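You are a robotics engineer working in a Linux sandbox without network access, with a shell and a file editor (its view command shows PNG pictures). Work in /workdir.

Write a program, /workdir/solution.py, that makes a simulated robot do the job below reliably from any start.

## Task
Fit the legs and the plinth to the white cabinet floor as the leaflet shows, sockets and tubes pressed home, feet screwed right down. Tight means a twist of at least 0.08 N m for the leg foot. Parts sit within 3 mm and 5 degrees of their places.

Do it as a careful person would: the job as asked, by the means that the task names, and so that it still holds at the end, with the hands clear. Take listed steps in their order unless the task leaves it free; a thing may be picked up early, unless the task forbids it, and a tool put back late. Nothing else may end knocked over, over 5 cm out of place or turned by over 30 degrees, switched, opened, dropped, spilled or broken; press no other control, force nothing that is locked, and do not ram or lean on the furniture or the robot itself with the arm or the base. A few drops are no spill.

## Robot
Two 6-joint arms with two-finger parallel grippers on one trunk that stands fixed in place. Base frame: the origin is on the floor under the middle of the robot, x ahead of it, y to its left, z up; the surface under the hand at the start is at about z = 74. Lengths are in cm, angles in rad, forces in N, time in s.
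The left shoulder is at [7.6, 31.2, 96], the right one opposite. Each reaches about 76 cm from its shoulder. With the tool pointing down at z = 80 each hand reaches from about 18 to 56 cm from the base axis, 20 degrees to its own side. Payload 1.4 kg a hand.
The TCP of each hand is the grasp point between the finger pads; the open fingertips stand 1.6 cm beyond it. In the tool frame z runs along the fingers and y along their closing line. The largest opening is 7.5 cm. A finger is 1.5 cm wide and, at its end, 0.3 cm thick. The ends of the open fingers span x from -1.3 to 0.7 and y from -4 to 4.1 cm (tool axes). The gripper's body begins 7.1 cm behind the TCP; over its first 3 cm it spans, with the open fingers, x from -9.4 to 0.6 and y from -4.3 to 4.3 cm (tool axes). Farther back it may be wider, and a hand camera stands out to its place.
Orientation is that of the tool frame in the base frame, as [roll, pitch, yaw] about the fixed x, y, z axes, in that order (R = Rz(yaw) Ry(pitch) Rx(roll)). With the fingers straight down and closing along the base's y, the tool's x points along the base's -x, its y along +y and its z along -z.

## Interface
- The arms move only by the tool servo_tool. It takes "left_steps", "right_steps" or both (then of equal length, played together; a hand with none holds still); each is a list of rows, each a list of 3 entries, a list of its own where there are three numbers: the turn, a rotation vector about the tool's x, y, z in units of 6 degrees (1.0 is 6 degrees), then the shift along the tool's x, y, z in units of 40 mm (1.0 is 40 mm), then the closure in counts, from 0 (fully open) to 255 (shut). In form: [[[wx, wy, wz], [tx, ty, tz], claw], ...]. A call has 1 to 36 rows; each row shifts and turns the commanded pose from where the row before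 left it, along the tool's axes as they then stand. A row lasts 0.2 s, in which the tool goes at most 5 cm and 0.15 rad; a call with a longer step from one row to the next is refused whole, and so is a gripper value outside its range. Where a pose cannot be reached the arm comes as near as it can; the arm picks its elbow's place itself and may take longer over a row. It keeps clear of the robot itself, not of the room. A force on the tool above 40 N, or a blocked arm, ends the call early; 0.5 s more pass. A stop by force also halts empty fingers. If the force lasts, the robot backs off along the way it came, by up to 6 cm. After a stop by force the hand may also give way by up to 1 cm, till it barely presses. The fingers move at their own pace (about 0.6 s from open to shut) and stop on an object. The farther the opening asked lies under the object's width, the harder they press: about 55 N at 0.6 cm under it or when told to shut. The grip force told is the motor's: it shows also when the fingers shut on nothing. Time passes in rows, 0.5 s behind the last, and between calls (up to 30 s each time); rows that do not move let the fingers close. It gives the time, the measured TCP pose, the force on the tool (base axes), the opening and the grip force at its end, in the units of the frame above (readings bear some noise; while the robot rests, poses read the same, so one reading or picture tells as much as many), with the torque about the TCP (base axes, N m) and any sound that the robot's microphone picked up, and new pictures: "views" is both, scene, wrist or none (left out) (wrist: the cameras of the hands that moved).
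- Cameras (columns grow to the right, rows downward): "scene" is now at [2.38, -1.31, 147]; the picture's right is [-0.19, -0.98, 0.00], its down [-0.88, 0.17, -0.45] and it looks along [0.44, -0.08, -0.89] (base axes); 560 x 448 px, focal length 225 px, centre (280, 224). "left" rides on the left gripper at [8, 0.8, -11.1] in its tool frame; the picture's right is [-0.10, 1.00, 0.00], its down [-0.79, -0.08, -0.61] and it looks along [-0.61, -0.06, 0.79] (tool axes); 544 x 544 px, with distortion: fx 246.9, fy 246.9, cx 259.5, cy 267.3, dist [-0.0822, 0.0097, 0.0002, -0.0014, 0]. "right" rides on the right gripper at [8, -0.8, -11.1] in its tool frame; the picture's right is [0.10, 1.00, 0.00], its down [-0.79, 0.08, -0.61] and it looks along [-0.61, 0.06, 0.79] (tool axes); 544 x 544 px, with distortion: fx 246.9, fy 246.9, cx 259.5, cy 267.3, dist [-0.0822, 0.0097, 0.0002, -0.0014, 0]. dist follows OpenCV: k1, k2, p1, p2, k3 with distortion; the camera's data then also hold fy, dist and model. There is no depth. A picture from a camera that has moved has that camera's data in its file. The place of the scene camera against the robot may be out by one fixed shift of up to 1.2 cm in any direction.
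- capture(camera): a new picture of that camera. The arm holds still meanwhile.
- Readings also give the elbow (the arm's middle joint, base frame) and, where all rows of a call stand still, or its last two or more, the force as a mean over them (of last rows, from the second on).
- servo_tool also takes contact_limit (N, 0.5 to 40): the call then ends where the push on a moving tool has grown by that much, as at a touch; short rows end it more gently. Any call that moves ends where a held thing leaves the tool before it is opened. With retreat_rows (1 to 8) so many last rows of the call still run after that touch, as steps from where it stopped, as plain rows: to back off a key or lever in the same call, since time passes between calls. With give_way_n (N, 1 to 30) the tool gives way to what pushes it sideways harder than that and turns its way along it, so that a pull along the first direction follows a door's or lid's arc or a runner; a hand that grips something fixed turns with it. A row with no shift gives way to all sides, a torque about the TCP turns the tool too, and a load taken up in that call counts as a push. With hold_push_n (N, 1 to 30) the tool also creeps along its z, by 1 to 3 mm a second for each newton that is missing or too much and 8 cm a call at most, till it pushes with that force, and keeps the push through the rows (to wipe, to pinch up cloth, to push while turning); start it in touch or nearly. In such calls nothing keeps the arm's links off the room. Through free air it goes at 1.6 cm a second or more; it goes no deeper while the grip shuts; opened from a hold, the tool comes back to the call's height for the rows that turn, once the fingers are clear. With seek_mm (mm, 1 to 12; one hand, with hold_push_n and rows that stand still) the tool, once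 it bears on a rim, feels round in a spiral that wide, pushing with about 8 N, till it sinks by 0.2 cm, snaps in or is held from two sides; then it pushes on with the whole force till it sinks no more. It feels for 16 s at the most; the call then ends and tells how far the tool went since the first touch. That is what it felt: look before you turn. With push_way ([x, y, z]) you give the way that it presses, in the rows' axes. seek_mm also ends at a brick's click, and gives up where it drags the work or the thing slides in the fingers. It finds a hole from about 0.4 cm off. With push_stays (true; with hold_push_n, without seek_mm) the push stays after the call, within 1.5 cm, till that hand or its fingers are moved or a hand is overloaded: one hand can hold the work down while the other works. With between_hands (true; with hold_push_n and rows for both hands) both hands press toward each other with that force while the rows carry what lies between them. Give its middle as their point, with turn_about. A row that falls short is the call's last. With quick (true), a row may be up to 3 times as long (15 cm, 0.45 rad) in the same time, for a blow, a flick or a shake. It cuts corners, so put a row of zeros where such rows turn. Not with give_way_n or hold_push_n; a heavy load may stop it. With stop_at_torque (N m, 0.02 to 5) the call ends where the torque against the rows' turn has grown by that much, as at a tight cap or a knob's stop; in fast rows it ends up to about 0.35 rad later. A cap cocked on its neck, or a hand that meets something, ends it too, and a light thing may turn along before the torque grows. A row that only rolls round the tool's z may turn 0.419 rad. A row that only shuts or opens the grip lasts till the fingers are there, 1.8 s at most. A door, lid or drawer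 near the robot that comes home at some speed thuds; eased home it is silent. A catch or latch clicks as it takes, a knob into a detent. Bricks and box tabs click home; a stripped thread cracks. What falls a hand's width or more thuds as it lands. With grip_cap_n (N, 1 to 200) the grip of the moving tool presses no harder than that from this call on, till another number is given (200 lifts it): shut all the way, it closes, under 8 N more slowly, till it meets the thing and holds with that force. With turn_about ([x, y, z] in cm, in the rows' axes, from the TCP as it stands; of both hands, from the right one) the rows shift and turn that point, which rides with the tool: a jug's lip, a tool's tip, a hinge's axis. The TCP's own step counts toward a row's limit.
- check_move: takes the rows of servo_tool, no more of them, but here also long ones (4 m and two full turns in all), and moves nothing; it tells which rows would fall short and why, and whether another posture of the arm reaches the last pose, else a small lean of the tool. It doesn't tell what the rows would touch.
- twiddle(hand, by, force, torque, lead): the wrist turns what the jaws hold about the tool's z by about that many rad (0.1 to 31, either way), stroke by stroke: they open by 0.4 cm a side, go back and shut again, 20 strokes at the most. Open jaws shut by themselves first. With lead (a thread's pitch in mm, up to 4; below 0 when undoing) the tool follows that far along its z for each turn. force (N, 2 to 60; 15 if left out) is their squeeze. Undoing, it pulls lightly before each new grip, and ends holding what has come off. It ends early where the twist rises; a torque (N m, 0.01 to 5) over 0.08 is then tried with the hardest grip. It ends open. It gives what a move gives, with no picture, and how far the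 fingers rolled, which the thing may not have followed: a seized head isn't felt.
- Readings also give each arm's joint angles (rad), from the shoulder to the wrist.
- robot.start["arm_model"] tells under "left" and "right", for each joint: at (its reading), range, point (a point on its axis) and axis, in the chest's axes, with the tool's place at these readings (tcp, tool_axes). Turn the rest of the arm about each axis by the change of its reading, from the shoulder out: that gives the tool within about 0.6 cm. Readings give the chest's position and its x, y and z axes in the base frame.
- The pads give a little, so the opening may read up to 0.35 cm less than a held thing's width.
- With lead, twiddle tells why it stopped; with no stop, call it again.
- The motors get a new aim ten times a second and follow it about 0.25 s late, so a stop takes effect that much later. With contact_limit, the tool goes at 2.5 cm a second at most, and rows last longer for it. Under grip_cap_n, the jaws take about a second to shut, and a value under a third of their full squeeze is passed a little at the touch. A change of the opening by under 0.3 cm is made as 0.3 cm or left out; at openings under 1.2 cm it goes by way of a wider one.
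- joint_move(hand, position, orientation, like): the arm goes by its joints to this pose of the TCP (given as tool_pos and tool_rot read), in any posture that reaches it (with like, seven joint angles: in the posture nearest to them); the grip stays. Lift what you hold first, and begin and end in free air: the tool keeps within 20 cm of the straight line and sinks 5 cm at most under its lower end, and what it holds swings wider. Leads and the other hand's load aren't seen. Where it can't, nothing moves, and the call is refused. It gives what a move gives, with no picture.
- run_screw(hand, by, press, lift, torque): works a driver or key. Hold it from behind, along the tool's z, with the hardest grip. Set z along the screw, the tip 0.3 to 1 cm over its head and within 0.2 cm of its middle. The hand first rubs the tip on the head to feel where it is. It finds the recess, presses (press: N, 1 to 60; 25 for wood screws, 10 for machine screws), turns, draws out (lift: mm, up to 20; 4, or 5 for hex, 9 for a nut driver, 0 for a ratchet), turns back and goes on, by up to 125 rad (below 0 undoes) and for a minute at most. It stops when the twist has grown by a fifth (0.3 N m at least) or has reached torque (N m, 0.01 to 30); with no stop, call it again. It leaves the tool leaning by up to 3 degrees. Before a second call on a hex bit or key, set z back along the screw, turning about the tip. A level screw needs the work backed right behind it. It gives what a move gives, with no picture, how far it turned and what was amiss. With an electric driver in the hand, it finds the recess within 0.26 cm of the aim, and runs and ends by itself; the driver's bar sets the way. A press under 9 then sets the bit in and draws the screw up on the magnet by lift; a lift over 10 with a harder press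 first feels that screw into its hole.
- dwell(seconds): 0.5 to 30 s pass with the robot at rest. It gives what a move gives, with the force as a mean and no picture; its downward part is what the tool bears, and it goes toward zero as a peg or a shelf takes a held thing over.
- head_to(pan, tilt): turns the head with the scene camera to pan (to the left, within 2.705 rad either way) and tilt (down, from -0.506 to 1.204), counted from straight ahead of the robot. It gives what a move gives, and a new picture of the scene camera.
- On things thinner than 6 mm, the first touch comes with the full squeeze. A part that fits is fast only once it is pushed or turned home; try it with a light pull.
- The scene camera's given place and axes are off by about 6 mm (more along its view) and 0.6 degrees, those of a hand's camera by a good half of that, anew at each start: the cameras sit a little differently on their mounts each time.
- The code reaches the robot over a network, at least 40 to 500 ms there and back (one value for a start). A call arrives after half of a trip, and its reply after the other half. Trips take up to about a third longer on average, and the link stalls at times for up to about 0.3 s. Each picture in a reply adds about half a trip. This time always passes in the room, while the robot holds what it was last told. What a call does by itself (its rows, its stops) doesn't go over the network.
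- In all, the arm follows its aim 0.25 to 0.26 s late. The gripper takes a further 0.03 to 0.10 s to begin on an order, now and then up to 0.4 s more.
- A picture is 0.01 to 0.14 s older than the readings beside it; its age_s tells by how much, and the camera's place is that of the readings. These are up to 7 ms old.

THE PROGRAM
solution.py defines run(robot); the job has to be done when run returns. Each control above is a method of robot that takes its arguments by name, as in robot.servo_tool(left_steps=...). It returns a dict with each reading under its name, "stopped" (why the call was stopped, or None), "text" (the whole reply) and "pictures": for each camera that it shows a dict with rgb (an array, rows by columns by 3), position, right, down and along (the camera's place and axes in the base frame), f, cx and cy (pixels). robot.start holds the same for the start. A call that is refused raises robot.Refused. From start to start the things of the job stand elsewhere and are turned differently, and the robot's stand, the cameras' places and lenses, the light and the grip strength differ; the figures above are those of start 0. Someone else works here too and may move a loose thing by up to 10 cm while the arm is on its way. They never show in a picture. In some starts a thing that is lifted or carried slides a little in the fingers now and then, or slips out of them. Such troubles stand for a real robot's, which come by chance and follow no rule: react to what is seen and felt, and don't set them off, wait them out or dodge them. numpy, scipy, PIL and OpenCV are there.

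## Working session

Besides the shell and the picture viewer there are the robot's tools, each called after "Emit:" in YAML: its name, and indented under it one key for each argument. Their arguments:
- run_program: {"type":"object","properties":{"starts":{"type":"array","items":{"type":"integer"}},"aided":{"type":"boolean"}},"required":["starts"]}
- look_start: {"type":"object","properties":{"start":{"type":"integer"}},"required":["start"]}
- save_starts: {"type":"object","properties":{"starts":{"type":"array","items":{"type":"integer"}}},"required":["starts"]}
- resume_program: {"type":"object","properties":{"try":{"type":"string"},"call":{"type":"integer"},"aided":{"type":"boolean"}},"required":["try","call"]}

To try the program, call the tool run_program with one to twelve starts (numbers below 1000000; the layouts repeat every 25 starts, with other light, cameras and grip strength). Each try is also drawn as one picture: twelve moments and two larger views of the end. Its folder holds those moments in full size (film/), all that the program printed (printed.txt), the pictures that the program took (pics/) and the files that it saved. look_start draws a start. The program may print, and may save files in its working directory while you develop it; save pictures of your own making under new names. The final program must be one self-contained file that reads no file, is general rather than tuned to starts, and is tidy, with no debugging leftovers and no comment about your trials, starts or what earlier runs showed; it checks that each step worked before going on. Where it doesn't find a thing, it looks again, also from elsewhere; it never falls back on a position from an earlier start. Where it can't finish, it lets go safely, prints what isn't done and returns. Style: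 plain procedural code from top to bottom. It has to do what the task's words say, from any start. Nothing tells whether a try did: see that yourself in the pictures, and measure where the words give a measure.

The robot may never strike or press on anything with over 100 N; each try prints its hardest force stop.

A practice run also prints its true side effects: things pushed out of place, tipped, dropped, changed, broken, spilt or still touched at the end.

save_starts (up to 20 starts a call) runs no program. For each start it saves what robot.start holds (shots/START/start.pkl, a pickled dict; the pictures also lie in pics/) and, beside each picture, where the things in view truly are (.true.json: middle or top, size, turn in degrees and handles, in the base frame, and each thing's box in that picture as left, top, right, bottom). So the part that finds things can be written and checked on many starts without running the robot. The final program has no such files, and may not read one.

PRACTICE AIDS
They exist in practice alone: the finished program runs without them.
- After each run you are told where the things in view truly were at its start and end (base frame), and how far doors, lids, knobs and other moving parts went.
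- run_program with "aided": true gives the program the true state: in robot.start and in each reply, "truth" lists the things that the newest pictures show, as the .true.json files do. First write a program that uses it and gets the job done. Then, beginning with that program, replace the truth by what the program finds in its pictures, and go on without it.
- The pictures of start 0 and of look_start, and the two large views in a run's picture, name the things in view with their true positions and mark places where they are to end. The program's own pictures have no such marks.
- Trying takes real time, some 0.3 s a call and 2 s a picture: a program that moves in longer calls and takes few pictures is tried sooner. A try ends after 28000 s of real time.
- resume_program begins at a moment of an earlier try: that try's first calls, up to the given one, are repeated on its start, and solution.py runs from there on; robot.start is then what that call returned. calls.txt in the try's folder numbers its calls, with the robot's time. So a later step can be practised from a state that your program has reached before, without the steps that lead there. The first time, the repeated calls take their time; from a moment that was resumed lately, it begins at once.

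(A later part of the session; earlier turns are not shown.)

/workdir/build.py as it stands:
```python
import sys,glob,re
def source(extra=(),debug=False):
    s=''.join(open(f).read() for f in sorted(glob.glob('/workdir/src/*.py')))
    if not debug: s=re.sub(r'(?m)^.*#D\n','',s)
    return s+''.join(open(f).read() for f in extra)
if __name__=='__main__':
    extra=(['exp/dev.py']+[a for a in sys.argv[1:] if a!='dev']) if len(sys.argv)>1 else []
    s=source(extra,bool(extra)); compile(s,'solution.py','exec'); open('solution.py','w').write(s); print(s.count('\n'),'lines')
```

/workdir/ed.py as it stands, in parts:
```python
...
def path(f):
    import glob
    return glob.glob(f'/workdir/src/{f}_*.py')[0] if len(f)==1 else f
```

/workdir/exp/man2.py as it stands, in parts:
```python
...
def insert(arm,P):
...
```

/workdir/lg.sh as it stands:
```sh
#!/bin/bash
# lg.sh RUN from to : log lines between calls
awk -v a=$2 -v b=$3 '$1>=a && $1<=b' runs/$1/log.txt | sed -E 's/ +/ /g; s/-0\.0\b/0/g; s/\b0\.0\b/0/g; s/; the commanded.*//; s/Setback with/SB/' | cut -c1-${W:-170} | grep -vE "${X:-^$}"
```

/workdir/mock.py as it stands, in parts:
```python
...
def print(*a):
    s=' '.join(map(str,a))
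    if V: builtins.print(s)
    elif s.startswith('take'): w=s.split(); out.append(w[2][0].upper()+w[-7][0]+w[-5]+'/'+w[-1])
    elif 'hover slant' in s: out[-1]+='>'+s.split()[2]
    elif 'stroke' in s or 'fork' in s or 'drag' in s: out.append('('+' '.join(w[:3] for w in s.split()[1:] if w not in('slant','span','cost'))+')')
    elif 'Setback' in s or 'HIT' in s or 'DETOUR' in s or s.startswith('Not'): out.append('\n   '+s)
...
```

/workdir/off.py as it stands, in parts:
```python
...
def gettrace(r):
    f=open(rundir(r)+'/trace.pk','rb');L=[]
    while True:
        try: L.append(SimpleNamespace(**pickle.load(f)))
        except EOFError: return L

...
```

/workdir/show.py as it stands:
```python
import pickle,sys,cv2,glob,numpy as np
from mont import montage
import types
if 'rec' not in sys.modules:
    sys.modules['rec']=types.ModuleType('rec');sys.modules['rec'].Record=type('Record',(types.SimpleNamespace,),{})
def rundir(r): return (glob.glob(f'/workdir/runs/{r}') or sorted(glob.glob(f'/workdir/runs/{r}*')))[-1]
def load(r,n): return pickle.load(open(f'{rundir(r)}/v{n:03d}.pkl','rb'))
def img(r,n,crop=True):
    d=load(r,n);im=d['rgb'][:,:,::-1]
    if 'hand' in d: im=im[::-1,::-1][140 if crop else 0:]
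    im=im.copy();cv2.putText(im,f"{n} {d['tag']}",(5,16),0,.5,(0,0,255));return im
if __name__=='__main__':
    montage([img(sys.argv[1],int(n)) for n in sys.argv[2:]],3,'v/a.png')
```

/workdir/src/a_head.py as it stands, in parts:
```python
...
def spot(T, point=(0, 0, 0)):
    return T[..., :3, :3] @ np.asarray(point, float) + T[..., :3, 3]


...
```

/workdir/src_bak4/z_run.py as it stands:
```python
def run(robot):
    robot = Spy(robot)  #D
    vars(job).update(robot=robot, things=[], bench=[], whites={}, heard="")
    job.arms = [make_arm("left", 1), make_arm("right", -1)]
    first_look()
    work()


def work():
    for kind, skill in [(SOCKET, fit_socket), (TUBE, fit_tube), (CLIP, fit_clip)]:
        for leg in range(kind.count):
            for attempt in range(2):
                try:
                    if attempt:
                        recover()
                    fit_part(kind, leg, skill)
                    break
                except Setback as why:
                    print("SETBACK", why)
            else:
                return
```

```bash
cd /workdir; sed -n '74,122p' src/j_hand.py; sed -n '247,298p' src/h_plan.py; cat src/z_run.py
```

```text
def drag_nearer(plan):
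    """Move a far part with the fingertips, and find it again."""
    arm, thing, before = plan.arm, plan.thing, middle(plan.thing)
    print(f'drag {thing.kind.name} {before.round()} by {(spot(plan.poses[-1]) - spot(plan.poses[0]))[:2].round()} turn {step_to(np.eye(4), plan.motion)[5] / DEG:.0f} slant {lean(plan.poses[0] @ DOWN) / DEG:.0f} opening {plan.opening} cost {plan.cost:.0f}')  #D
    ready_fingers(arm, max(plan.opening, 3))
    travel(arm, shift(HOVER * Z) @ plan.poses[0], picture=True)
    if close_look(arm, thing):
        shifts = shift(middle(thing) - before + np.outer(np.arange(0, 1, 0.1), unit(spot(arm.shoulder) - before) * [1, 1, 0]))
        poses = shifts[np.isfinite(strain(arm, shifts @ plan.poses[0], HOVER)).argmax()] @ plan.poses
        arm.claw = closure(plan.opening)
        land(arm, poses[0], height=HOVER)
        if not plan.rolls:
            close_in(arm, poses[0])
        print('    landed', mmdeg(step_to(poses[0], tool_pose(arm))), arm.motor)  #D
        path = posture(arm, np.concatenate([nudged(a, np.outer([1 / 3, 2 / 3, 1], step_to(a, b)))
                                            for a, b in zip(poses, poses[1:])]), -0.1)
        job.squeeze = 10
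        set_fingers(arm, 0, 4)
        print('    pinched', arm.opening)  #D
        follow(arm, path[~np.isnan(path[:, 0])], rest=1)
        job.squeeze = 200
        set_fingers(arm, plan.opening)
        thing.pose = plan.motion @ thing.pose
        follow(arm, upward_path(arm, HOVER), rest=0)
        print('    dragged', versus(thing.kind, thing.pose))  #D
        survey([], (before + 2 * middle(thing)) / 3, 11)


def bring(kind, goals, allowed=True):
    """Bring one of the loose parts of a kind over one of the goals; gives the arm and that goal."""
    candidates = [thing for thing in loose(kind) if norm((middle(thing) - spot(goals[0]))[:2]) < 6] or loose(kind)
    for _ in range(16):
        plans = [plan_carry(thing, goals, kind.grasps.fitting & allowed) for thing in candidates]
        drags = [plan_drag(thing) for thing in candidates] if all(plan.cost > TOUCH_COST for plan in plans) else []
        plan = min(plans + drags, key=lambda plan: plan.cost, default=Record(cost=np.inf))
        if np.isinf(plan.cost):
            raise Setback(f"there is no {kind.name} that can be taken")
        candidates = [plan.thing]
        if plan in drags:
            drag_nearer(plan)
            candidates = loose(kind)
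        elif take(plan):
            hold_over(plan.arm, plan.place, kind.entry + 2 if plan.moves == 1 else HOVER)
            if plan.moves == 1:
                print(f'  hover slant {lean(tool_pose(plan.arm) @ DOWN) / DEG:.0f} v{DEV.n - 1} q', plan.arm.motor)  #D
                return plan.arm, plan.place
            put_down(plan.arm, plan.place)
    raise Setback(f"the {kind.name} can't be brought to its place")

def hardship(thing, motion):
    """How hard a part would be to take after this motion."""
    moved, grasps = make_thing(thing.kind, motion @ thing.pose), thing.kind.grasps
    costs = [with_crowding(row, arm, moved.pose @ grasps.poses, grasps.widths + 1.5, all_but(thing) + [moved])
             for arm, row in zip(job.arms, reach_costs(thing.kind, moved.pose[None], HOVER)[0])]
    edges = apply(moved.pose, thing.kind.edges[:, :3])
    out = min(norm((edges - spot(arm.shoulder))[:, :2], axis=1).min() for arm in job.arms)
    return min(np.min(costs), 20) + 0.2 * max(out - 58, 0) ** 2


def make_drag(tips, drawbacks, motions, opening=0.0, rolls=False):
    """The fingertips start at one of the tips; fingers that are open then shut on the part."""
    return Record(tips=tips, drawbacks=drawbacks, motions=motions, opening=opening, rolls=rolls)


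def tube_drags(tube, way_in):
    """A lying tube is drawn along by its near end, swung round by that end, or rolled under a finger."""
    def tips(*ranges, beyond=0.0):
        offsets = np.array(list(product(*ranges)))
        return middle(tube) - beyond * inward + offsets @ [axis, behind, Z], offsets ** 2 @ [0.6, 0, 2]

    inward, axis = unit(way_in), tube.pose[:3, 2] * np.sign(tube.pose[:3, 2] @ way_in)
    angle = np.arcsin(np.cross(axis, inward)[2])
    behind, pivot = np.sign(angle) * np.cross(axis, Z), shift(middle(tube) - 2 * axis)
    for shares in np.linspace(0, [1, 0.6], 7).T:
        yield make_drag(*tips([2.2, 3], [0], [-0.1, 0.3], beyond=0.3), shift(np.outer(7 * shares, inward)), opening=4.3)
        yield make_drag(*tips([2.5, 3.4], [2.4, 3, 3.8], [0]), pivot @ turn(Z, angle * shares) @ inv(pivot))
    for length in (3, 2.2, 1.5, 1, 0.6) if abs(angle) > 30 * DEG else ():
        yield make_drag(*tips([0.5, 1.7, 2.8, 3.6], [0], np.arange(-0.6, 1.1, 0.4), beyond=(length + 0.4) / abs(np.sin(angle))),
                        shift(np.outer(np.linspace(0, -length, 7), behind)), rolls=True)


def hooking_drags(thing, way_in):
    """Other parts are hooked by a rim or a side. Those at the end of the arm's reach are not pushed sideways."""
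    bottom, widest = apply(thing.pose, thing.kind.edges[:, :3])[:, 2].min(), 25 if norm(way_in) > 70 else 100
    behind, aside, height = (a.ravel() for a in np.meshgrid(np.arange(-4, 6, 0.5), np.arange(-3, 3.1, 1), [0.6, 1.2, 1.8]))
    for length, swerve in product([10, 7, 4], range(-widest, widest + 1, 25)):
        way = spot(turn(Z, swerve * DEG), unit(way_in))
        tips = middle(thing) * [1, 1, 0] + np.c_[-behind, aside, height + bottom] @ [way, np.cross(Z, way), Z]
        ahead = distance(thing.kind.shape, apply(inv(thing.pose), tips[:, None] + np.outer(np.arange(0, 2.6, 0.1), way)))
        biting = (ahead[:, 0] > 0.6) & (ahead.min(1) < -0.1)
        yield make_drag(tips[biting], (aside ** 2 + 2 * height ** 2)[biting], shift(np.outer(np.linspace(0, length, 7), way)))


def nearest_arm(thing):
    return min(job.arms, key=lambda arm: norm(middle(thing) - spot(arm.shoulder)))


def to_shoulder(thing):
    return (spot(nearest_arm(thing).shoulder) - middle(thing)) * [1, 1, 0]


# ---------------------------------------------------------------- the job

def seated(kind, leg):
    return next((thing for thing in job.things if thing.kind is kind and thing.seat == leg), None)


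def steps_left():
    return [(kind, leg) for kind in SMALL_PARTS + [PLINTH] for leg in range(kind.count)
            if not (seated(kind, leg) and seated(kind, leg).fast)]


def fit_part(kind, leg):
    if kind is PLINTH:
        return fit_plinth()
    skill, finish = {SOCKET: (set_socket, press_home), TUBE: (set_tube, press_home),
                     CLIP: (set_clip, press_home), FOOT: (set_foot, screw_down)}[kind]
    job.heard = ""
    thing = seated(kind, leg) or set_part(kind, leg, skill)
    if not thing.fast:
        finish(thing)


def sunk(arm):
    """Whether the load has already gone into a seat."""
    kind, place = arm.load.kind, spot(load_pose(arm))
    return norm((LEGS - place)[:, :2], axis=1).min() < 0.6 and place[2] < kind.home + kind.entry - 0.3


def free_hands():
    """Let go safely of whatever the hands hold, and draw them up."""
    job.squeeze = 200
    for arm in job.arms:
        arm.thrust = 0
        if arm.opening < 0.12:
            arm.load = None
        if arm.load and sunk(arm):
            let_go(arm, HOVER + 4)
        elif arm.load:
            set_aside(arm)
        elif job.bench and not parked(arm):
            set_fingers(arm, arm.opening + 1.0, 3)
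            follow(arm, upward_path(arm, max(14 - tool_pose(arm)[2, 3], 0)), rest=0)


def recover(kind, leg, thorough):
    """After a setback: free the hands and find out anew where things are."""
    busy = [arm for arm in job.arms if not parked(arm)]
    place = spot(tool_pose(busy[0])) if busy else LEGS[leg]
    for arm in busy:
        arm.shunned.append(arm.motor)
    free_hands()
    if kind is PLINTH:
        if missing(PLINTH) or thorough:
            job.things = [thing for thing in job.things if thing.kind is not PLINTH]
            views = [scene_view()]
            look_at(place * [1, 1, 0] + plane_grid(*[np.arange(-12, 13, 6)] * 2, 3).reshape(-1, 3), Z, 32, views, 3)
            pose = find_plinth(views)
            job.things += [] if pose is None else [make_thing(PLINTH, pose)]
        return
    views = []
    if not seated(kind, leg) and norm((place - LEGS[leg])[:2]) < 6:
        job.things = [thing for thing in job.things if thing.seat is not None or norm((middle(thing) - LEGS[leg])[:2]) > 3]
        look_at(LEGS[[leg]] + (kind.home + kind.height) * Z, Z, 14, views, 2)
        job.things.append(make_thing(kind, seats(kind, leg)[0]))
        job.things[-1].fast = kind is not FOOT and "snap" in job.heard
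        below = seated(SOCKET if kind is TUBE else TUBE, leg)
        if not inspect(job.things[-1], leg, views) and below and "pop" in job.heard and not inspect(below, leg, views):
            raise Setback(f"the {below.kind.name} has come off")
    if not seated(kind, leg):
        if missing(kind):
            survey(views, place, 14)
        if missing(kind) or thorough:
            survey(views + [scene_view()])


def persist(kind, leg):
    """Work at one step, with a fresh look and a fresh plan after each setback, till another one is due."""
    for arm in job.arms:
        arm.shunned = []
    for attempt in range(10):
        try:
            if attempt:
                recover(kind, leg, thorough=attempt % 3 == 0)
            fit_part(kind, leg)
        except Setback as why:
            print(f"Setback with {kind.name} {leg + 1}: {why}")
        if steps_left()[:1] != [(kind, leg)]:
            return True
    return False


def work():
    for _ in range(len(steps_left()) + 6):
        if not steps_left() or not persist(*steps_left()[0]):
            break
    steps = steps_left()
    for _ in range(3):
        try:
            if steps:
                free_hands()
            for arm in job.arms:
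                park(arm)
        except Setback as why:
            print(f"Setback in clearing the hands: {why}")
    print("Not done: " + ", ".join(f"{kind.name} {leg + 1}" for kind, leg in steps) if steps else "All parts are fitted.")


def run(robot):
    robot = Spy(robot)  #D
    vars(job).update(robot=robot, things=[], bench=[], whites={}, heard="", squeeze=200, rakings=0,
                     dice=np.random.default_rng(0))
    job.arms = [make_arm("left", 1), make_arm("right", -1)]
    for _ in range(3):
        try:
            first_look()
        except Setback as why:
            print(f"Setback in looking round: {why}")
        else:
            return work()
    print("Not done: no part is fitted.")
```

```bash
cd /workdir; W=200 ./lg.sh 036_start32 200 300;  W=200 ./lg.sh 036_start32 590 640; W=200 ./lg.sh 036_start32 668 760
```

```text
 202 542 drag leg tube [20. 24. 2.] by [-2. 2.] turn 0 slant 65 opening 0 cost 33
 202 542 clear by 1 [-0.11 0.89]
 205 553 close v45 0.66 cover 0.76 cal 0 0.00 0 [2.2 -1.3 -0.1 | 0 0 -1.4] <2.8 -2.1 -0.1 y-141 t90/90>
 207 558 landed [1.3 0.2 5.7 | 0.1 -0.6 0.1] [-0.23 1.55 -0.99 -0.07 -0.06 -1.19]
 208 559 pinched 0
 211 567 dragged <-1.2 1.5 -0.1 y129 t90/90>
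 223 609 closer [[17, 22, 2]]
 226 625 SURVEY v51 [0, 2, 2, 4, 1] mouth [ 0.14 -2.03] [('blo', -8.0, -28.0), ('lea', 21.0, -10.0), ('rac', 0, -41.0)] [-21.44 -64.33]
 226 625 drag leg tube [20. 25. 2.] by [-3. 3.] turn 0 slant 65 opening 0 cost 32
 230 644 close v52 0.56 cover 0.75 cal 0 0.00 0 [-1.0 1.7 0 | 0 0 -3.4] <2.6 -0.3 -0.1 y129 t90/90>
 232 649 landed [2.0 1.1 4.6 | -0.2 -0.1 -0.1] [-0.36 1.57 -1.03 -0.04 0.06 1.36]
 233 651 pinched 0
 236 658 dragged <1.8 -2.2 -0.1 y128 t90/90>
 236 658 clear by 1 [0.57 1.57]
 247 689 closer [[25, 38, 2], [15, 24, 2]]
 255 723 SURVEY v60 [0, 2, 2, 4, 1] mouth [0.55 1.48] [('blo', -8.0, -28.0), ('lea', 21.0, -10.0), ('rac', 0, -41.0)] [-21.44 -64.33]
 255 723 drag leg tube [19. 27. 2.] by [-4. 4.] turn -43 slant 60 opening 0 cost 23
 257 729 close v61 0.54 cover 0.75 cal 0 0.99 1 [0.1 -1.8 -0.2 | 0 0 1.2] <0.5 -1.1 -0.2 y128 t90/90>
 259 734 landed [0.1 1.7 -1.1 | 0.1 0.5 0.1] [-0.4 1.4 -0.71 -0.1 0.06 1.35]
 260 735 pinched 0
 263 743 dragged <-3.7 10.6 -0.2 y118 t90/90>
 273 778 closer [[25, 38, 2]]
 275 785 SURVEY v67 [0, 2, 2, 4, 1] mouth [ 0.3 -1.28] [('blo', -8.0, -28.0), ('lea', 21.0, -10.0), ('rac', 0, -41.0)] [-21.44 -64.33]
 275 785 drag leg tube [18. 27. 2.] by [-7. 2.] turn 0 slant 50 opening 4.3 cost 17
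 277 793 close v68 0.56 cover 0.78 cal 0 0.93 6 [1.8 -1.1 -0.1 | 0 0 0.4] <0.7 -1.8 -0.1 y118 t90/90>
 280 801 landed [-1.4 0 -1.3 | 0 0.5 0.1] [-0.22 1.38 -0.89 0.28 -0.04 -0.66]
 281 803 pinched 3.14
 284 811 dragged <8.4 -5.6 -0.1 y119 t90/90>
 292 832 closer [[8, 27, 2]]
 298 862 SURVEY v74 [0, 2, 2, 4, 1] mouth [0.3 2.17] [('blo', -8.0, -28.0), ('lea', 21.0, -10.0), ('rac', 0, -41.0)] [-21.44 -64.33]
 298 862 take leg tube [12. 29. 2.] left slant 50 moves 3 cost 29
 300 868 close v75 0.59 cover 0.34 cal 0 0.00 0 [0 -2.1 -0.1 | 0 0 0.7] <0.8 -1.6 -0.2 y119 t90/90>
 591 1666 shut 3.11 [-2.4 0.9 -4.9 | 0.1 0.7 0.1]
 592 1669 STOP 6 stopped in row 6 (left hand): the held thing left the tool
 593 1670 SB leg tube 4: a move was stopped in row 6 (left hand): the held thing left the tool
 603 1694 closer [[13, 38, 2]]
 605 1699 SURVEY v165 [0, 1, 2, 4, 1] mouth [-2.31] [('blo', -8.0, -28.0), ('lea', 21.0, -10.0), ('rac', 0, -41.0)] [-21.44 -64.33]
 605 1699 take leg tube [15. 34. 2.] left slant 50 moves 2 cost 30
 607 1704 close v166 0.77 cover 0.38 cal 0 0.77 2 [0.1 1.3 -0.1 | 0 0 -0.8] <1.6 -1.0 -0.1 y29 t90/90>
 610 1712 short [-3.1 -0.3 -2.5 | 0 0.9 0.1]
 612 1714 shut 3.11 [0.6 -0.3 -0.9 | 0.1 -0.2 0.2]
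 616 1727 in hand v167 cal 0 0.00 0 0.60 0.40 0.81 ('[-0.4 7.1 -0.6 | 0.3 0 0.1]', '<-0.9 0.8 -0.2 y179 t90/90>')
 620 1736 take leg tube [-10. 44. 2.] left slant 35 moves 1 cost 11
 622 1744 close v168 0.73 cover 0.93 cal 0 0.00 0 [-5.0 0.8 0 | 0 0 -0.4] <-0.7 0.8 -0.1 y180 t90/90>
 625 1751 shut 3.1 [-1.6 0.1 -0.4 | -0.3 0.2 -0.1]
 629 1763 in hand v169 cal 0 0.74 2 0.86 0.82 0.89 ('[0.7 1.0 -0.6 | 0.4 0 -0.4]', '<0.3 -0.9 0 y-24 t1/0>')
 629 1763 hover slant 55 v169 q [-0.73 0.53 0.3 -0.14 0.17 -0.04]
 632 1769 land [0. 0.] [ 0.1 -0.1] [0.2 -0.7 -9.9 | 0.2 0.3 0] 
 633 1770 10N [-0.1 -0.5 1.8 | 0.4 0.3 0] snap 14.1 3.09
 636 1776 SET leg tube 3 fast True v170 0.82 [0.2 -0.2 -0.2 | 0.8 1.1 0] <0 -1.0 0 y-23 t0/0>
 636 1776 True
 636 1776 take plinth clip [ 1. -55. 2.] right slant 45 moves 2 cost 23
 639 1788 close v171 0.60 cover 0.74 cal 0 0.00 0 [1.5 -0.1 0 | 0 0 -2.5] <1.8 -0.1 0 y0 t0/0>
 668 1856 7N [0.4 -0.3 1.3 | 0 -0.1 0] 7.7 3.98
 671 1862 SET plinth clip 0 fast True v175 0.77 [-0.3 0.5 -0.4 | 0.5 0.1 -2.3] <0.5 -1.0 0 y-91 t0/0>
 671 1862 True
 671 1862 drag plinth clip [ 20. -35. 2.] by [-3. 3.] turn 0 slant 55 opening 0 cost 38
 673 1872 close v176 0.58 cover 0.71 cal 0 0.00 0 [1.7 -1.9 0 | 0 0 -1.2] <2.6 -0.9 0 y-155 t0/0>
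 675 1877 short [0.8 0.3 3.7 | -0.1 -0.6 0.3]
 676 1878 landed [1.4 0.2 0.9 | -0.1 -0.6 0.2] [-0.21 1.55 -1.15 0.23 -0.05 -0.77]
 677 1879 pinched 0
 680 1887 dragged <-4.4 6.1 0 y-156 t0/0>
 690 1913 SURVEY v181 [0, 0, 1, 4, 1] mouth [] [('blo', -8.0, -28.0), ('lea', 21.0, -10.0), ('rac', 0, -41.0)] [-21.44 -64.33]
 690 1913 drag plinth clip [ 18. -34. 2.] by [-4. 9.] turn 0 slant 45 opening 0 cost 16
 692 1922 close v182 0.59 cover 0.63 cal 0 0.79 5 [1.3 -0.3 0 | 0 0 -1.8] <2.1 -0.4 0 y-156 t0/0>
 695 1930 short [5.7 0.6 10.7 | -0.2 -1.0 -0.1]
 696 1931 short [6.4 -0.6 2.0 | -0.8 -2.0 0.5]
 697 1932 landed [2.3 -1.2 -2.6 | -0.4 -0.8 0.5] [-0.2 1.47 -1.09 0.42 -0.04 -0.77]
 698 1934 pinched 0
 701 1942 dragged <5.8 -2.5 0 y-155 t0/0>
 709 1963 SURVEY v186 [0, 0, 1, 4, 1] mouth [] [('blo', -8.0, -28.0), ('lea', 21.0, -10.0), ('rac', 0, -41.0)] [-21.44 -64.33]
 709 1963 take plinth clip [ 14. -26. 2.] right slant 40 moves 1 cost 17
 711 1971 close v187 0.54 cover 0.75 cal 0 0.88 3 [1.2 -0.2 -0.1 | 0 0 2.9] <0.5 0 -0.1 y-155 t0/0>
 713 1976 short [-2.5 0.3 -2.2 | 0 0.9 -0.1]
 714 1977 short [-1.8 0.2 -2.7 | -0.2 0.7 0.5]
 716 1980 shut 3.98 [3.2 -0.8 -2.4 | -0.1 -0.9 0.6]
 719 1989 in hand v188 cal 0 0.82 4 0.73 0.74 0.75 ('[1.3 0.3 0.5 | -0.3 0.7 -2.0]', '<-1.6 -2.1 0.6 y-92 t1/1>')
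 719 1989 hover slant 40 v188 q [ 0.44 0.93 -0.57 0.54 0.06 -0.07]
 722 1995 land [0. 0.] [ 1.7 -0.2] [2.2 0.2 1.2 | 0.4 -0.4 0] 
 726 2002 land [0. 0.] [ 0.3 -0.4] [1.6 1.3 1.6 | 0.2 -0.7 0.1] 
 730 2009 land [0. 0.] [1.3 0.7] [3.1 2.1 1.3 | 0.5 -0.8 -0.1] 
 735 2019 land [0. 0.] [-0.3 0. ] [0.4 0.5 1.1 | 0.4 -0.5 0] 
 737 2022 in hand v189 cal 0 0.82 1 0.63 0.65 0.74 ('[1.4 0.7 0.4 | -0.2 1.2 -2.4]', '<-1.4 -1.9 0.6 y-90 t2/1>')
 740 2028 land [-0.2 -0.2] [-0.7 -0.5] [0.1 0.7 1.3 | 0.3 -0.5 0.1] 
 744 2035 land [-0.2 -0.5] [-1.4 -1.4] [-0.5 -0.8 1.0 | 0.4 -0.4 0] 
 748 2042 land [ 0.5 -0.5] [ 0.5 -1. ] [1.3 -0.8 1.3 | 0.1 -0.4 0.1] 
 752 2049 land [-0.5 0. ] [-1.4 0.9] [-0.8 1.6 1.1 | 0.2 -0.4 0.2] 
 754 2052 in hand v190 cal 0 0.82 1 0.62 0.29 0.72 ('[1.4 0.6 0.4 | 0 1.3 -1.6]', '<-1.6 -2.7 0.1 y-89 t2/1>')
 757 2058 land [-0.5 0. ] [-1.7 -1.5] [-2.7 -2.8 -7.2 | -0.3 0.2 0] 
 759 2062 7N [-1.4 -0.5 2.4 | 0 0 -0.1] 7.7 3.98
```

```bash
cd /workdir; cat src/c_motion.py
```

```text
# ---------------------------------------------------------------- driving the joints

def closure(opening):
    return int(np.clip(round(255 * (1 - opening / 7.5)), 0, 255))


def command_rows(last, commands):
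    """Turns and shifts of the tool for a run of motor commands, and the command after each; long steps are split up."""
    rows = []
    for command in commands:
        pieces = 1
        while True:
            between = np.linspace(last, command, pieces + 1)
            poses = joint_frames(between)[:, 6]
            steps = inv(poses[:-1]) @ poses[1:]
            turns = Rotation.from_matrix(steps[:, :3, :3]).as_rotvec()
            if norm(turns, axis=1).max() < 0.145 and norm(spot(steps), axis=1).max() < 4.8:
                break
            pieces += 1
        rows += zip((turns / (6 * DEG)).tolist(), (spot(steps) / 4).tolist(), between[1:])
        last = command
    return rows


def take_up_command(arm):
    """Set the commanded pose, which strays from its reckoning over many rows, to where the tool is."""
    command = np.clip(arm.motor, LOWEST, HIGHEST)
    T = arm.root @ joint_frames(command)[6]
    try:
        reply = job.robot.joint_move(
            hand=arm.name, position=spot(T).tolist(), like=arm.reply[arm.name + "_joint angles"],
            orientation=Rotation.from_matrix(T[:3, :3]).as_euler("xyz").tolist())
    except job.robot.Refused:
        print('    refused')  #D
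        return
    arm.command, arm.effort = command, np.zeros(6)
    read_arm(arm, reply)


def harmless(stop, arm, aim):
    """Whether a stop came only from the arm's trailing its aim, or from fingers that were to hold nothing."""
    trailing = "blocked" in stop and "on something" not in stop
    return (trailing or ("left the tool" in stop and not arm.load)) and abs(aim - arm.motor).max() < 0.15


def play(moves, picture=False):
    """Send each of these arms its run of motor commands; the runs are played together."""
    while any(map(len, moves.values())):
        runs = {arm: command_rows(arm.command, np.clip(commands, LOWEST, HIGHEST)) for arm, commands in moves.items()}
        count = max(map(len, runs.values()))
        for rows in runs.values():
            rows += [([0, 0, 0], [0, 0, 0], rows[-1][2])] * (count - len(rows))
        steps = {arm.name + "_steps": [[w, t, arm.claw] for w, t, _ in rows[:36]] for arm, rows in runs.items()}
        reply = job.robot.servo_tool(**steps, views="wrist" if picture and count <= 36 else "none",
                                     grip_cap_n=job.squeeze)
        job.heard += str(reply.get("heard") or "")
        stop = reply["stopped"]
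        done = min([count, 36] + [int(row) for row in re.findall(r"in row (\d+)", stop or "")])
        if stop or "out of reach" in reply["text"]: stop_note(reply, count)  #D
        for arm, rows in runs.items():
            arm.command = rows[done - 1][2]
            read_arm(arm, reply)
            trace(arm, rows[:36])  #D
            if stop:
                arm.command = arm.motor
            if stop or "out of reach" in reply["text"]:
                take_up_command(arm)
        if stop and not all(harmless(stop, arm, rows[done - 1][2]) for arm, rows in runs.items()):
            raise Setback(f"a move was {stop}")
        moves = {arm: [command for _, _, command in rows[done:]] for arm, rows in runs.items()}


def send(arm, commands, picture=False):
    play({arm: commands}, picture)


def motor_command(arm, q, way, effort):
    """The command that brings the joints to q, moving them this way against their friction."""
    torque = weight_torque(q) - effort
    lag = FRICTION + LOAD_FRICTION * abs(torque) + np.where(way > 0, arm.lag[0], arm.lag[1])
    return q - arm.errors[:6] - arm.errors[18:24] * torque + way * (lag + arm.errors[24:]) + effort / STIFFNESS


def effort_for(arm, q, force, point=(0, 0, 1)):
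    """Joint torques that bear the load and press down at a point of the tool, as far as they may."""
    effort = (arm.thrust - force * Z) @ shoulder_pose(arm)[:3, :3] @ joint_rates(q, point)[:3] / 100
    effort /= max(abs(effort / STIFFNESS).max() / MOST_LEAD, 1)
    if arm.load:
        effort += joint_rates(q, spot(arm.grip, arm.load.kind.middle))[2] * arm.load.kind.weight / 100
    return effort


def path_commands(arm, path, rest, press=0):
    """Motor commands from a run's first posture on, and how far each joint goes at last without turning back."""
    commands, last, run = [], path[0], np.zeros(6)
    for q in list(path[1:]) + [path[-1]] * rest:
        step = (q - last) * (abs(q - last) > 1e-4)
        last, run = q, np.where(step * run < 0, step, run + step)
        arm.effort = effort_for(arm, q, press)
        commands.append(motor_command(arm, q, np.sign(run), arm.effort) + DAMPING * step / ROW_TIME)
    return np.array(commands), run


def follow_together(paths, rest=2, picture=False, press=0):
    """Take each of these arms along its run of postures, one a row: through free air, or pressing down."""
    runs = {arm: path_commands(arm, np.vstack([arm.q, path]), rest, press) for arm, path in paths.items()}
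    play({arm: commands for arm, (commands, _) in runs.items()}, picture)
    for arm, (_, run) in runs.items() if rest >= 2 and not press else ():
        short = np.clip((paths[arm][-1] - arm.q) * np.sign(run), -0.01, 0.01)
        telling = (abs(run) > 0.008) | (short > 0)
        arm.lag = np.clip(arm.lag + 0.5 * short * telling * np.array([run > 0, run < 0]), -0.02, 0.02)


def follow(arm, path, **options):
    follow_together({arm: path}, **options)


def eased(rows):
    """Shares of a way, row by row, that start and end gently."""
    t = np.arange(1, rows + 1) / rows
    return t * t * (3 - 2 * t)


def straight_path(arm, goal, rows):
    start = tool_pose(arm)
    path = posture(arm, nudged(start, np.outer(eased(rows), step_to(start, goal))), 0.0)
    if np.isnan(path[-1]).any():
        raise Setback("a pose is out of reach")
    return path[~np.isnan(path).any(1)]


def upward_path(arm, rise):
    """Up by this much; the fingers slant outward rather than the arm should stretch."""
    start, path = tool_pose(arm), [arm.q]
    slants = np.outer(np.arange(0, 45, 0.5) * DEG, unit(np.cross(spot(start) - spot(arm.shoulder), Z)))
    for lift in eased(int(rise / 1.2) + 2) * rise:
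        postures = posture(arm, nudged(shift(lift * Z) @ start, np.c_[0 * slants, slants]), -0.03)
        path += list(postures[postures[:, 2] > min(arm.q[2], STRETCHED) - 0.01][:1])


def land(arm, goal, beyond=0.0, height=1.2):
    """Come down exactly on a tool pose from a height, and aim this far beyond it.

    The hand halts half way, with every joint on its way there, to see how far they lag.
    """
    q, above = posture(arm, shift(np.outer([0, height], Z)) @ goal, 0)
    if np.isnan(q + above).any():
        raise Setback("a pose is out of reach")
    way = np.where(q < above, -1, 1)
    run_up = way * np.maximum(RUN_UP - abs(q - above), 0)
    approach = q - np.outer([1, 0.85, 0.65, 0.5, 0.45], q - above) - np.outer([1, 0.8, 0.5, 0.33, 0.25], run_up)
    for _ in range(2):
        hop = upward_path(arm, max(goal[2, 3] + 0.85 * height - tool_pose(arm)[2, 3], 0))
        shares = eased(int(norm(spot(tool_pose(arm, hop[-1])) - spot(goal) - 0.85 * height * Z) / 0.8) + 2)
        follow(arm, np.vstack([hop[2:], hop[-1] + np.outer(shares, approach[0] - hop[-1]), approach]))
        if np.all((arm.q - q) * way < 0.15 * RUN_UP):
            break
    heights = np.r_[height / 3, height / 4, np.arange(height / 8, -beyond, -0.3), -beyond]
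    path = posture(arm, shift(np.outer(heights, Z)) @ goal, -0.05)
    send(arm, path[~np.isnan(path[:, 0])] + arm.command - arm.q)


def close_in(arm, goal):
    """Make up for what a landing fell short by, as it does far out."""
    for _ in range(2):
        if norm(spot(goal) - spot(tool_pose(arm))) > 0.3:
            print('    short', mmdeg(step_to(goal, tool_pose(arm))))  #D
            send(arm, [arm.command + 0.8 * (posture(arm, goal, 0) - arm.q)] * 2)


def swing_path(start, goal):
    poses = joint_frames(np.linspace(start, goal, 9))[:, 6]
    steps = np.array([step_to(a, b) for a, b in zip(poses, poses[1:])])
    rows = int(max(8 * norm(steps[:, :3], axis=1).max() / 4.0, 8 * norm(steps[:, 3:], axis=1).max() / 0.125,
                   abs(goal - start).max() / 0.16)) + 3
    speeds = np.minimum(np.minimum(np.arange(1, rows + 1), np.arange(rows, 0, -1) - 0.3), 3)
    return start + np.outer(np.cumsum(speeds) / speeds.sum(), goal - start)


def set_fingers(arm, opening, rows=2, picture=False):
    arm.claw = closure(opening)
    send(arm, [arm.command] * rows, picture)
```

```bash
cd /workdir; cat exp/dev.py; cat off.py
```

```text
# ======== dev harness
import pickle, time, os, sys, types
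sys.modules['rec'] = types.ModuleType('rec'); sys.modules['rec'].Record = Record; Record.__module__ = 'rec'
np.set_printoptions(precision=2, suppress=True, linewidth=200)
DEV = SimpleNamespace(all={}, stats=[], n=0, tag='', truth=[], F=None, clock=0, calls=0, pics=False, limit=1500, setbacks=0, most=9)
class Spy:
    def __init__(s, r):
        s.r = r; s.start = r.start; s.Refused = r.Refused; s.note(r.start)
    def note(s, out):
        if 'clock' in out: DEV.clock = out['clock']
        if out.get('truth') is not None:
            DEV.truth = out['truth']
            for t in DEV.truth: DEV.all[t['name'], tuple(t['centre'])] = t
            for t in DEV.truth:
                if DEV.F is None and t['name'] == 'plinth board': DEV.F = np.array([t['centre'][0] + .5, t['centre'][1] + 41.6, 74])
    def __getattr__(s, k):
        f = getattr(s.r, k)
        def g(**kw):
            DEV.calls += 1
            if DEV.calls > DEV.limit or DEV.setbacks > DEV.most: raise RuntimeError('dev limit')
            out = f(**kw); s.note(out)
            for key in out:
                if 'sound' in key or 'heard' in key: out[key] in ('snap',None) or print(f'      {key}: {out[key]}')
            return out
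        return g
def truth(name):
    return [(np.array(t['centre']) - DEV.F, t['yaw'], t['tilt']) for t in DEV.truth if name in t['name']]
def near_truth(name, p):
    L = truth(name)
    return min(L, key=lambda t: norm(t[0] - p)) if L else None
class Light(pickle.Pickler):
    def reducer_override(s, o):
        if isinstance(o, Record) and hasattr(o, 'edges') and o.name != 'table': return Record, (), dict(name=o.name)
        return NotImplemented
def dump(view):
    d = dict(rgb=view.rgb.astype(np.uint8), pose=view.pose, lens=view.lens, dist=view.dist, tag=DEV.tag, truth=DEV.truth, F=DEV.F, call=DEV.calls)
    if view.arm: d.update(hand=view.arm.name, tool=view.tool, opening=view.arm.opening, holes=view.holes)
    d['job'] = {k: v for k, v in vars(job).items() if k != 'robot'}
    keep = [a.reply for a in job.arms]
    for a in job.arms: a.reply = {k: v for k, v in a.reply.items() if k != 'pictures'}
    for a in job.arms:
        if hasattr(a, 'sample_view'): a.sample_view.free = a.sample_view.free.astype(np.uint8)
    Light(open(f'v{DEV.n:03d}.pkl', 'wb')).dump(d); view.n = DEV.n; DEV.n += 1
    for a, r in zip(job.arms, keep): a.reply = r
_hand_view = hand_view
def hand_view(arm):
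    v = _hand_view(arm); dump(v); return v
import builtins
_log = []
def print(*a):
    DEV.setbacks += str(a[0]).startswith('Setback') if a else 0
    if not _log: _log.append(open('log.txt', 'w'))
    builtins.print(f'{DEV.calls:4d} {DEV.clock:4.0f}', *a, file=_log[0], flush=True)
def restore(robot, run, n):
    import glob
    d = pickle.load(open(sorted(glob.glob(f'/workdir/runs/{run}*'))[-1] + f'/v{n:03d}.pkl', 'rb'))
    DEV.F = d['F']; DEV.calls = d['call']; DEV.n = n + 1
    vars(job).update(d['job']); job.robot = Spy(robot)
    return rekind()
def rekind():
    kinds = {k.name: k for k in globals().values() if isinstance(k, SimpleNamespace) and hasattr(k, 'edges') and hasattr(k, 'name')}
    for t in job.things + job.bench + [a.load for a in job.arms if a.load]: t.kind = kinds.get(t.kind.name, t.kind)
    return job.arms
KINDS = {k.name: k for k in (SOCKET, TUBE, CLIP, FOOT, PLINTH)}
def true_thing(t, F):
    k = KINDS[t['name']]; c = np.array(t['centre']) - F; yaw = t['yaw']; tilt = t['tilt']
    if k is TUBE and tilt > 45: yaw += 180
    if k is CLIP: yaw += 90
    if k is PLINTH: yaw += 90
    return make_thing(k, shift(c) @ turn(Z, yaw * DEG) @ turn(Y, (tilt if tilt > 8 else 0) * DEG) @ shift(-k.middle))
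def true_bench(F):
    return [make_thing(k, np.eye(4)) for k in (make_kind('table',[box((-22,48),(-65,65),(-3,0))],gap=4), FLOOR, STOPS)] + [make_thing(TRUNK, shift(-F)),make_thing(BLOCK,shift([-8,-28.5,0])),make_thing(RACK,shift([-.5,-41.15,0])@turn(Z,-90*DEG))]
def true_goals(kind, leg):
    if kind is PLINTH: return shift([8.6, 0, kind.home])[None]
    return shift(LEGS[leg] + kind.home * Z) @ turn(Z, np.arange(kind.symmetry) * 2 * np.pi / kind.symmetry)
def mmdeg(d): return '[%s | %s]' % (' '.join('%.1f' % x for x in d[:3] * 10), ' '.join('%.1f' % x for x in d[3:] / DEG))
def versus(kind, P):
    c = spot(P, kind.middle); t = near_truth(kind.name, c) if DEV.F is not None else None
    return '' if t is None else '<%s y%.0f t%.0f/%.0f>' % (' '.join('%.1f' % x for x in (c - t[0]) * 10), t[1], t[2], lean(P) / DEG)
def guess_note(found, peak, best, others, strict):
    c = spot(best.pose, best.kind.middle)
    if not DEV.all: return
    t = min(DEV.all.values(), key=lambda t: norm(t['centre'] - DEV.F - c)); d = c - t['centre'] + DEV.F
    good = t['name'] == best.kind.name and norm(d) < 1 and (abs(lean(best.pose) / DEG - t['tilt']) < 20 or best.kind is TUBE)
    DEV.stats.append((good, best.kind.name, best.merit, best.edges, best.area, others[0].merit))
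    if good != found and (found or not strict): print('   guess BAD', found, c.round(), t['name'], t['tilt'], d.round(1), 'pk%.2f' % peak, ' | '.join('%s%.0f %.0f/%.0f e%.0f' % (g.kind.name.split()[1], lean(g.pose) / DEG, g.merit, g.area, g.edges) for g in [best] + others[:2]))
def true_mouth(P):
    c = spot(P, TUBE.middle); L = [t for t in DEV.all.values() if t['name'] == 'leg tube']
    if not L: return 0
    t = min(L, key=lambda t: norm(t['centre'] - DEV.F - c))
    return np.sign(true_thing(t, DEV.F).pose[:3, 2] @ P[:3, 2])
def mouth_note(view, pose):
    u, f, d = view.uneven; del view.uneven
    open('mouth.txt', 'a').write('%d %.3f %.2f %.0f %d %.0f %.0f\n' % (true_mouth(pose) * np.sign(f), u, abs(f), d, getattr(view, 'n', -1), *spot(pose, TUBE.middle)[:2]))
def survey_note():
    print('SURVEY v%d' % (DEV.n - 1), [len(loose(k)) for k in SMALL_PARTS + [PLINTH]], 'mouth', np.array([t.mouth * (true_mouth(t.pose) or 1) for t in loose(TUBE)]), [(b.kind.name[:3], *spot(b.pose)[:2].round().tolist()) for b in job.bench[4:]], job.bench[0].kind.low[:2])
_tr = []
def trace(arm, rows):
    if not _tr: _tr.append(open('trace.pk', 'wb'))
    r = arm.reply
    pickle.dump(dict(call=DEV.calls, t=DEV.clock, hand=arm.name, commands=np.array([q for _, _, q in rows]), claw=arm.claw, motor=arm.motor, q=arm.q, effort=arm.effort, lag=arm.lag, tool=tool_pose(arm), opening=arm.opening, text=r['text'], force=r[arm.name + '_force'], moment=r[arm.name + '_moment'], grip=r[arm.name + '_grip_force'], truth=r.get('truth'), by=[f.name for f in __import__('traceback').extract_stack()[-7:-2]]), _tr[0]); _tr[0].flush()
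def plinth_note(plinth, pose):
    print('    bear', spot(pose), mmdeg(step_to(pose, plinth.pose)), [a.opening for a in job.arms], [a.reply[a.name + '_force'][1] for a in job.arms])
def route_note(arm, goal, detour, best, opening):
    if len(detour) > 2:
        th = job.things + job.bench; s = ''
        if best[1] is not None:
            g = arm_gaps(arm, best[1], opening, th, bool(arm.load)); p = spot(tool_pose(arm, best[1]))
            w = np.minimum(*(g[:, [e]] + 0.2 * norm(p - p[e], axis=1) for e in (0, -1))); d = g - np.minimum(w - .2, 2); i, j = np.unravel_index(d.argmin(), d.shape)
            s = '%s gap %.1f at %d/%d' % (th[i].kind.name, g[i, j], j, len(p))
        print('  DETOUR', arm.name, '%.1f' % best[0], s, spot(tool_pose(arm)).round(), spot(tool_pose(arm, goal)).round(), arm.q.round(1), goal.round(1))
def stop_note(reply, count):
    print('    STOP', count, ' '.join(l for l in reply['text'].split('\n') if 'stopped' in l or 'reach' in l).replace('; the commanded pose is now the measured one', '').replace('approached as far as the arm can', '')[:130])
_run = run
def run(robot):
    try: _run(robot)
    except Exception: print(__import__('traceback').format_exc()[-1500:])
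import build,pickle,json,time,sys,glob
from show import load,rundir,img,montage
import builtins
exec(build.source(['exp/dev.py'],True));print=builtins.print
job.bench=[];np.set_printoptions(precision=2,suppress=True,linewidth=200)
def getview(r,n,state=True):
    d=load(r,n);K=d['lens'];v=make_view(dict(rgb=d['rgb'],f=K[0,0],cx=K[0,2],cy=K[1,2],dist=d['dist']),d['pose']);v.d=d;v.n=n
    if state:
        vars(job).update(d['job']);DEV.F=d['F'];DEV.truth=d['truth'];rekind()
        for t in DEV.truth: DEV.all[t['name'], tuple(t['centre'])] = t
    if 'hand' in d: v.arm=[a for a in d['job']['arms'] if a.name==d['hand']][0];v.tool=d['tool'];v.holes=d['holes'];v.share=v.chi=0;'mask_hand' in globals() and mask_hand(v)
    return v
def zoom(v,c,half=3.5,N=400,gamma=.7):
    o=spot(v.pose);z=unit(np.array(c,float)-o);x=unit(np.cross(z,Z+1e-3*X));y=np.cross(z,x)
    w=SimpleNamespace(pose=frame(x,y,z,o),dist=np.zeros(5));f=N/2/half*norm(c-o);w.lens=np.array([[f,0,N/2],[0,f,N/2],[0,0,1]])
    g=(np.arange(N)-N/2)/f;P=o+10*(z+g[None,:,None]*x+g[:,None,None]*y)
    im=cv2.remap(v.rgb,project(v,P).astype(np.float32),None,cv2.INTER_CUBIC);lo,hi=np.percentile(im,[.5,99.9])
    w.im=np.ascontiguousarray((np.clip((im-lo*.9)/(hi-lo*.9),0,1)**gamma*255).astype(np.uint8)[:,:,::-1]);return w
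def dots(w,P,col=(0,0,255)):
    for u in project(w,np.array(P,float).reshape(-1,3)): cv2.circle(w.im,tuple((np.clip(u,-1e4,1e4)*16).astype(int).tolist()),12,col,-1,cv2.LINE_AA,4)
def ortho(v,z,x0,x1,y0,y1,ppc,grid=5):
    xs=np.arange(x1,x0,-1/ppc);ys=np.arange(y1,y0,-1/ppc)
    im=sample(v.rgb,project(v,plane_grid(xs,ys,z)));im=np.ascontiguousarray(((im/255).clip(0,1)**.75*255).astype(np.uint8)[:,:,::-1])
    for x in np.arange(np.ceil(x0/grid)*grid,x1,grid):
        cv2.putText(im,'%g'%x,(0,int((x1-x)*ppc)+4),0,.35,(255,0,0))
        for y in np.arange(np.ceil(y0/grid)*grid,y1,grid): cv2.circle(im,(int(round((y1-y)*ppc)),int(round((x1-x)*ppc))),1,(0,0,255),-1)
    for y in np.arange(np.ceil(y0/grid)*grid,y1,grid): cv2.putText(im,'%g'%y,(int((y1-y)*ppc)-10,10),0,.35,(255,0,0))
    return im

def draw(w,kind,T,col=(0,0,255)): dots(w,apply(T,outline(kind,spot(inv(T),spot(w.pose)))[:,:3]),col)

def gettrace(r):
    f=open(rundir(r)+'/trace.pk','rb');L=[]
    while True:
        try: L.append(SimpleNamespace(**pickle.load(f)))
        except EOFError: return L

def alltraces(pat):
    for d in sorted(glob.glob(f'/workdir/runs/{pat}/trace.pk')):
        f=open(d,'rb');T=[]
        while True:
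            try: T.append(SimpleNamespace(**pickle.load(f)))
            except Exception: break
        yield d.split('/')[-2],T

def desync(t):
    J=joint_rates(t.motor); tau=-(np.array(t.force)@J[:3]/100+np.array(t.moment)@J[3:])
    return t.commands[-1]-t.motor-tau/STIFFNESS
```

```bash
cd /workdir; cat > /tmp/q.py <<'E'
import sys; sys.path.insert(0,'/workdir')
from off import *
L=gettrace('036_start32')
for t in L:
    if t.call in list(range(439,446))+list(range(257,264))+list(range(517,524)):
        tip=spot(t.tool,[0,0,1.6])
        tr=[(np.array(x['centre'])-[54.5,-14,74],x['yaw']) for x in (t.truth or []) if x['name']=='leg tube' and x['tilt']>45 and x['centre'][1]>0]
        print(t.call,len(t.commands),t.by[-2:],tip,t.tool[:3,2],t.tool[:3,1],t.opening,t.force,tr[-1:] )
E
python3 /tmp/q.py | cut -c1-230; grep -n "^TUBE" -A6 src/d_parts.py
```

```text
257 17 ['follow', 'follow_together'] [17.95 21.56  5.43] [ 0.82 -0.28 -0.5 ] [0.54 0.09 0.83] 3.0 [-10.0, 4.7, 3.9] [(array([26.1, 34.4,  1.6]), 112.0)]
258 10 ['follow', 'follow_together'] [18.09 21.62  3.33] [ 0.82 -0.29 -0.5 ] [0.54 0.08 0.84] 0.0 [-11.3, 5.3, 5.6] [(array([26.1, 34.4,  1.6]), 112.0)]
259 5 ['land', 'send'] [18.05 21.59  1.46] [ 0.81 -0.28 -0.51] [0.55 0.08 0.83] 0.0 [-14.7, 8.4, 5.7] [(array([26.1, 34.4,  1.6]), 112.0)]
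260 4 ['set_fingers', 'send'] [18.07 21.56  1.49] [ 0.81 -0.28 -0.51] [0.55 0.08 0.83] 0.0 [-14.5, 7.5, 6.7] [(array([26.1, 34.4,  1.6]), 112.0)]
261 19 ['follow', 'follow_together'] [13.96 25.48  1.38] [ 0.82 -0.28 -0.5 ] [0.54 0.09 0.83] 0.0 [11.5, -5.3, -6.7] [(array([26.1, 34.4,  1.6]), 112.0)]
262 2 ['set_fingers', 'send'] [13.98 25.48  1.41] [ 0.82 -0.28 -0.5 ] [0.54 0.09 0.83] 0.0 [11.1, -4.7, -6.5] [(array([26.1, 34.4,  1.6]), 112.0)]
263 6 ['follow', 'follow_together'] [14.27 25.38  5.71] [ 0.82 -0.29 -0.5 ] [0.54 0.09 0.84] 0.0 [10.1, -4.7, -5.7] [(array([26.1, 34.4,  1.6]), 112.0)]
439 36 ['follow', 'follow_together'] [22.7  36.48  4.77] [ 0.85 -0.1  -0.51] [-0.46  0.32 -0.83] 3.04 [-14.3, 0.3, 4.9] [(array([20.7, 32. ,  1.6]), 20.0)]
440 11 ['follow', 'follow_together'] [22.94 36.79  3.19] [ 0.86 -0.1  -0.5 ] [-0.45  0.32 -0.83] 0.0 [-16.2, 1.0, 5.0] [(array([20.7, 32. ,  1.6]), 20.0)]
441 5 ['land', 'send'] [22.96 36.64  1.71] [ 0.86 -0.1  -0.5 ] [-0.45  0.31 -0.84] 0.0 [-17.7, 1.9, 6.3] [(array([20.7, 32. ,  1.6]), 20.0)]
442 4 ['set_fingers', 'send'] [22.99 36.63  1.76] [ 0.86 -0.1  -0.5 ] [-0.45  0.31 -0.84] 0.0 [-18.0, 2.0, 5.9] [(array([20.7, 32. ,  1.6]), 20.0)]
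443 19 ['follow', 'follow_together'] [16.93 34.99  1.52] [ 0.86 -0.1  -0.5 ] [-0.45  0.31 -0.84] 0.0 [10.8, -0.2, -6.9] [(array([20.6, 31.8,  1.6]), 25.0)]
444 2 ['set_fingers', 'send'] [16.93 34.98  1.54] [ 0.86 -0.1  -0.5 ] [-0.45  0.31 -0.84] 0.0 [11.9, 0.8, -7.1] [(array([20.6, 31.8,  1.6]), 25.0)]
445 6 ['follow', 'follow_together'] [17.   34.94  5.84] [ 0.86 -0.1  -0.5 ] [-0.44  0.32 -0.84] 0.0 [12.2, -1.1, -5.8] [(array([20.6, 31.8,  1.6]), 25.0)]
517 18 ['follow', 'follow_together'] [22.2  36.1   5.76] [ 0.86 -0.11 -0.5 ] [-0.44  0.31 -0.84] 3.0 [-17.5, 0.5, 4.5] [(array([20.5, 31.5,  1.6]), 28.0)]
518 10 ['follow', 'follow_together'] [22.03 36.32  3.34] [ 0.86 -0.11 -0.5 ] [-0.45  0.32 -0.83] 0.0 [-17.6, 1.2, 4.6] [(array([20.5, 31.5,  1.6]), 28.0)]
519 5 ['land', 'send'] [21.95 36.21  1.55] [ 0.86 -0.11 -0.5 ] [-0.45  0.32 -0.83] 0.0 [-16.6, 2.7, 6.0] [(array([20.5, 31.5,  1.6]), 28.0)]
520 4 ['set_fingers', 'send'] [21.98 36.19  1.59] [ 0.86 -0.11 -0.5 ] [-0.45  0.32 -0.84] 0.0 [-16.5, 1.8, 6.7] [(array([20.5, 31.5,  1.6]), 28.0)]
521 19 ['follow', 'follow_together'] [16.79 34.33  1.15] [ 0.86 -0.1  -0.5 ] [-0.45  0.32 -0.83] 0.0 [11.0, -0.1, -7.7] [(array([20. , 30.9,  1.6]), 33.0)]
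522 2 ['set_fingers', 'send'] [16.79 34.31  1.17] [ 0.86 -0.1  -0.5 ] [-0.45  0.32 -0.83] 0.0 [10.8, 0.0, -6.4] [(array([20. , 30.9,  1.6]), 33.0)]
523 6 ['follow', 'follow_together'] [16.87 34.32  5.21] [ 0.86 -0.1  -0.5 ] [-0.45  0.32 -0.84] 0.0 [11.2, -0.8, -5.8] [(array([20. , 30.9,  1.6]), 33.0)]
142:TUBE = make_kind(
143-    "leg tube", [rod(1.6, 5.4, 8.4, 1.26), rod(1.6, 0.25, 5.4), rod(1.41, 0, 0.25)],
144-    count=4, weight=0.4, home=2.2, entry=1.8, symmetry=24, lies=[(0, 0), (90, 0), (180, 0)], rests=2,
145-    grasps=grasp_table((pinches([4.2, 5.6, 7.0], 0.25), 3.2, 0, True), (pinches([1.6], 0.25), 3.2, 0, False)))
146-CLIP = make_kind(
147-    "plinth clip", [rod(2.05, 0, 1.6, 1.65), box((1.9, 3.05), (-0.9, 0.9), (0, 0.4)),
148-                    box((3.05, 3.35), (-1.3, 1.3), (0, 3.4))],
```

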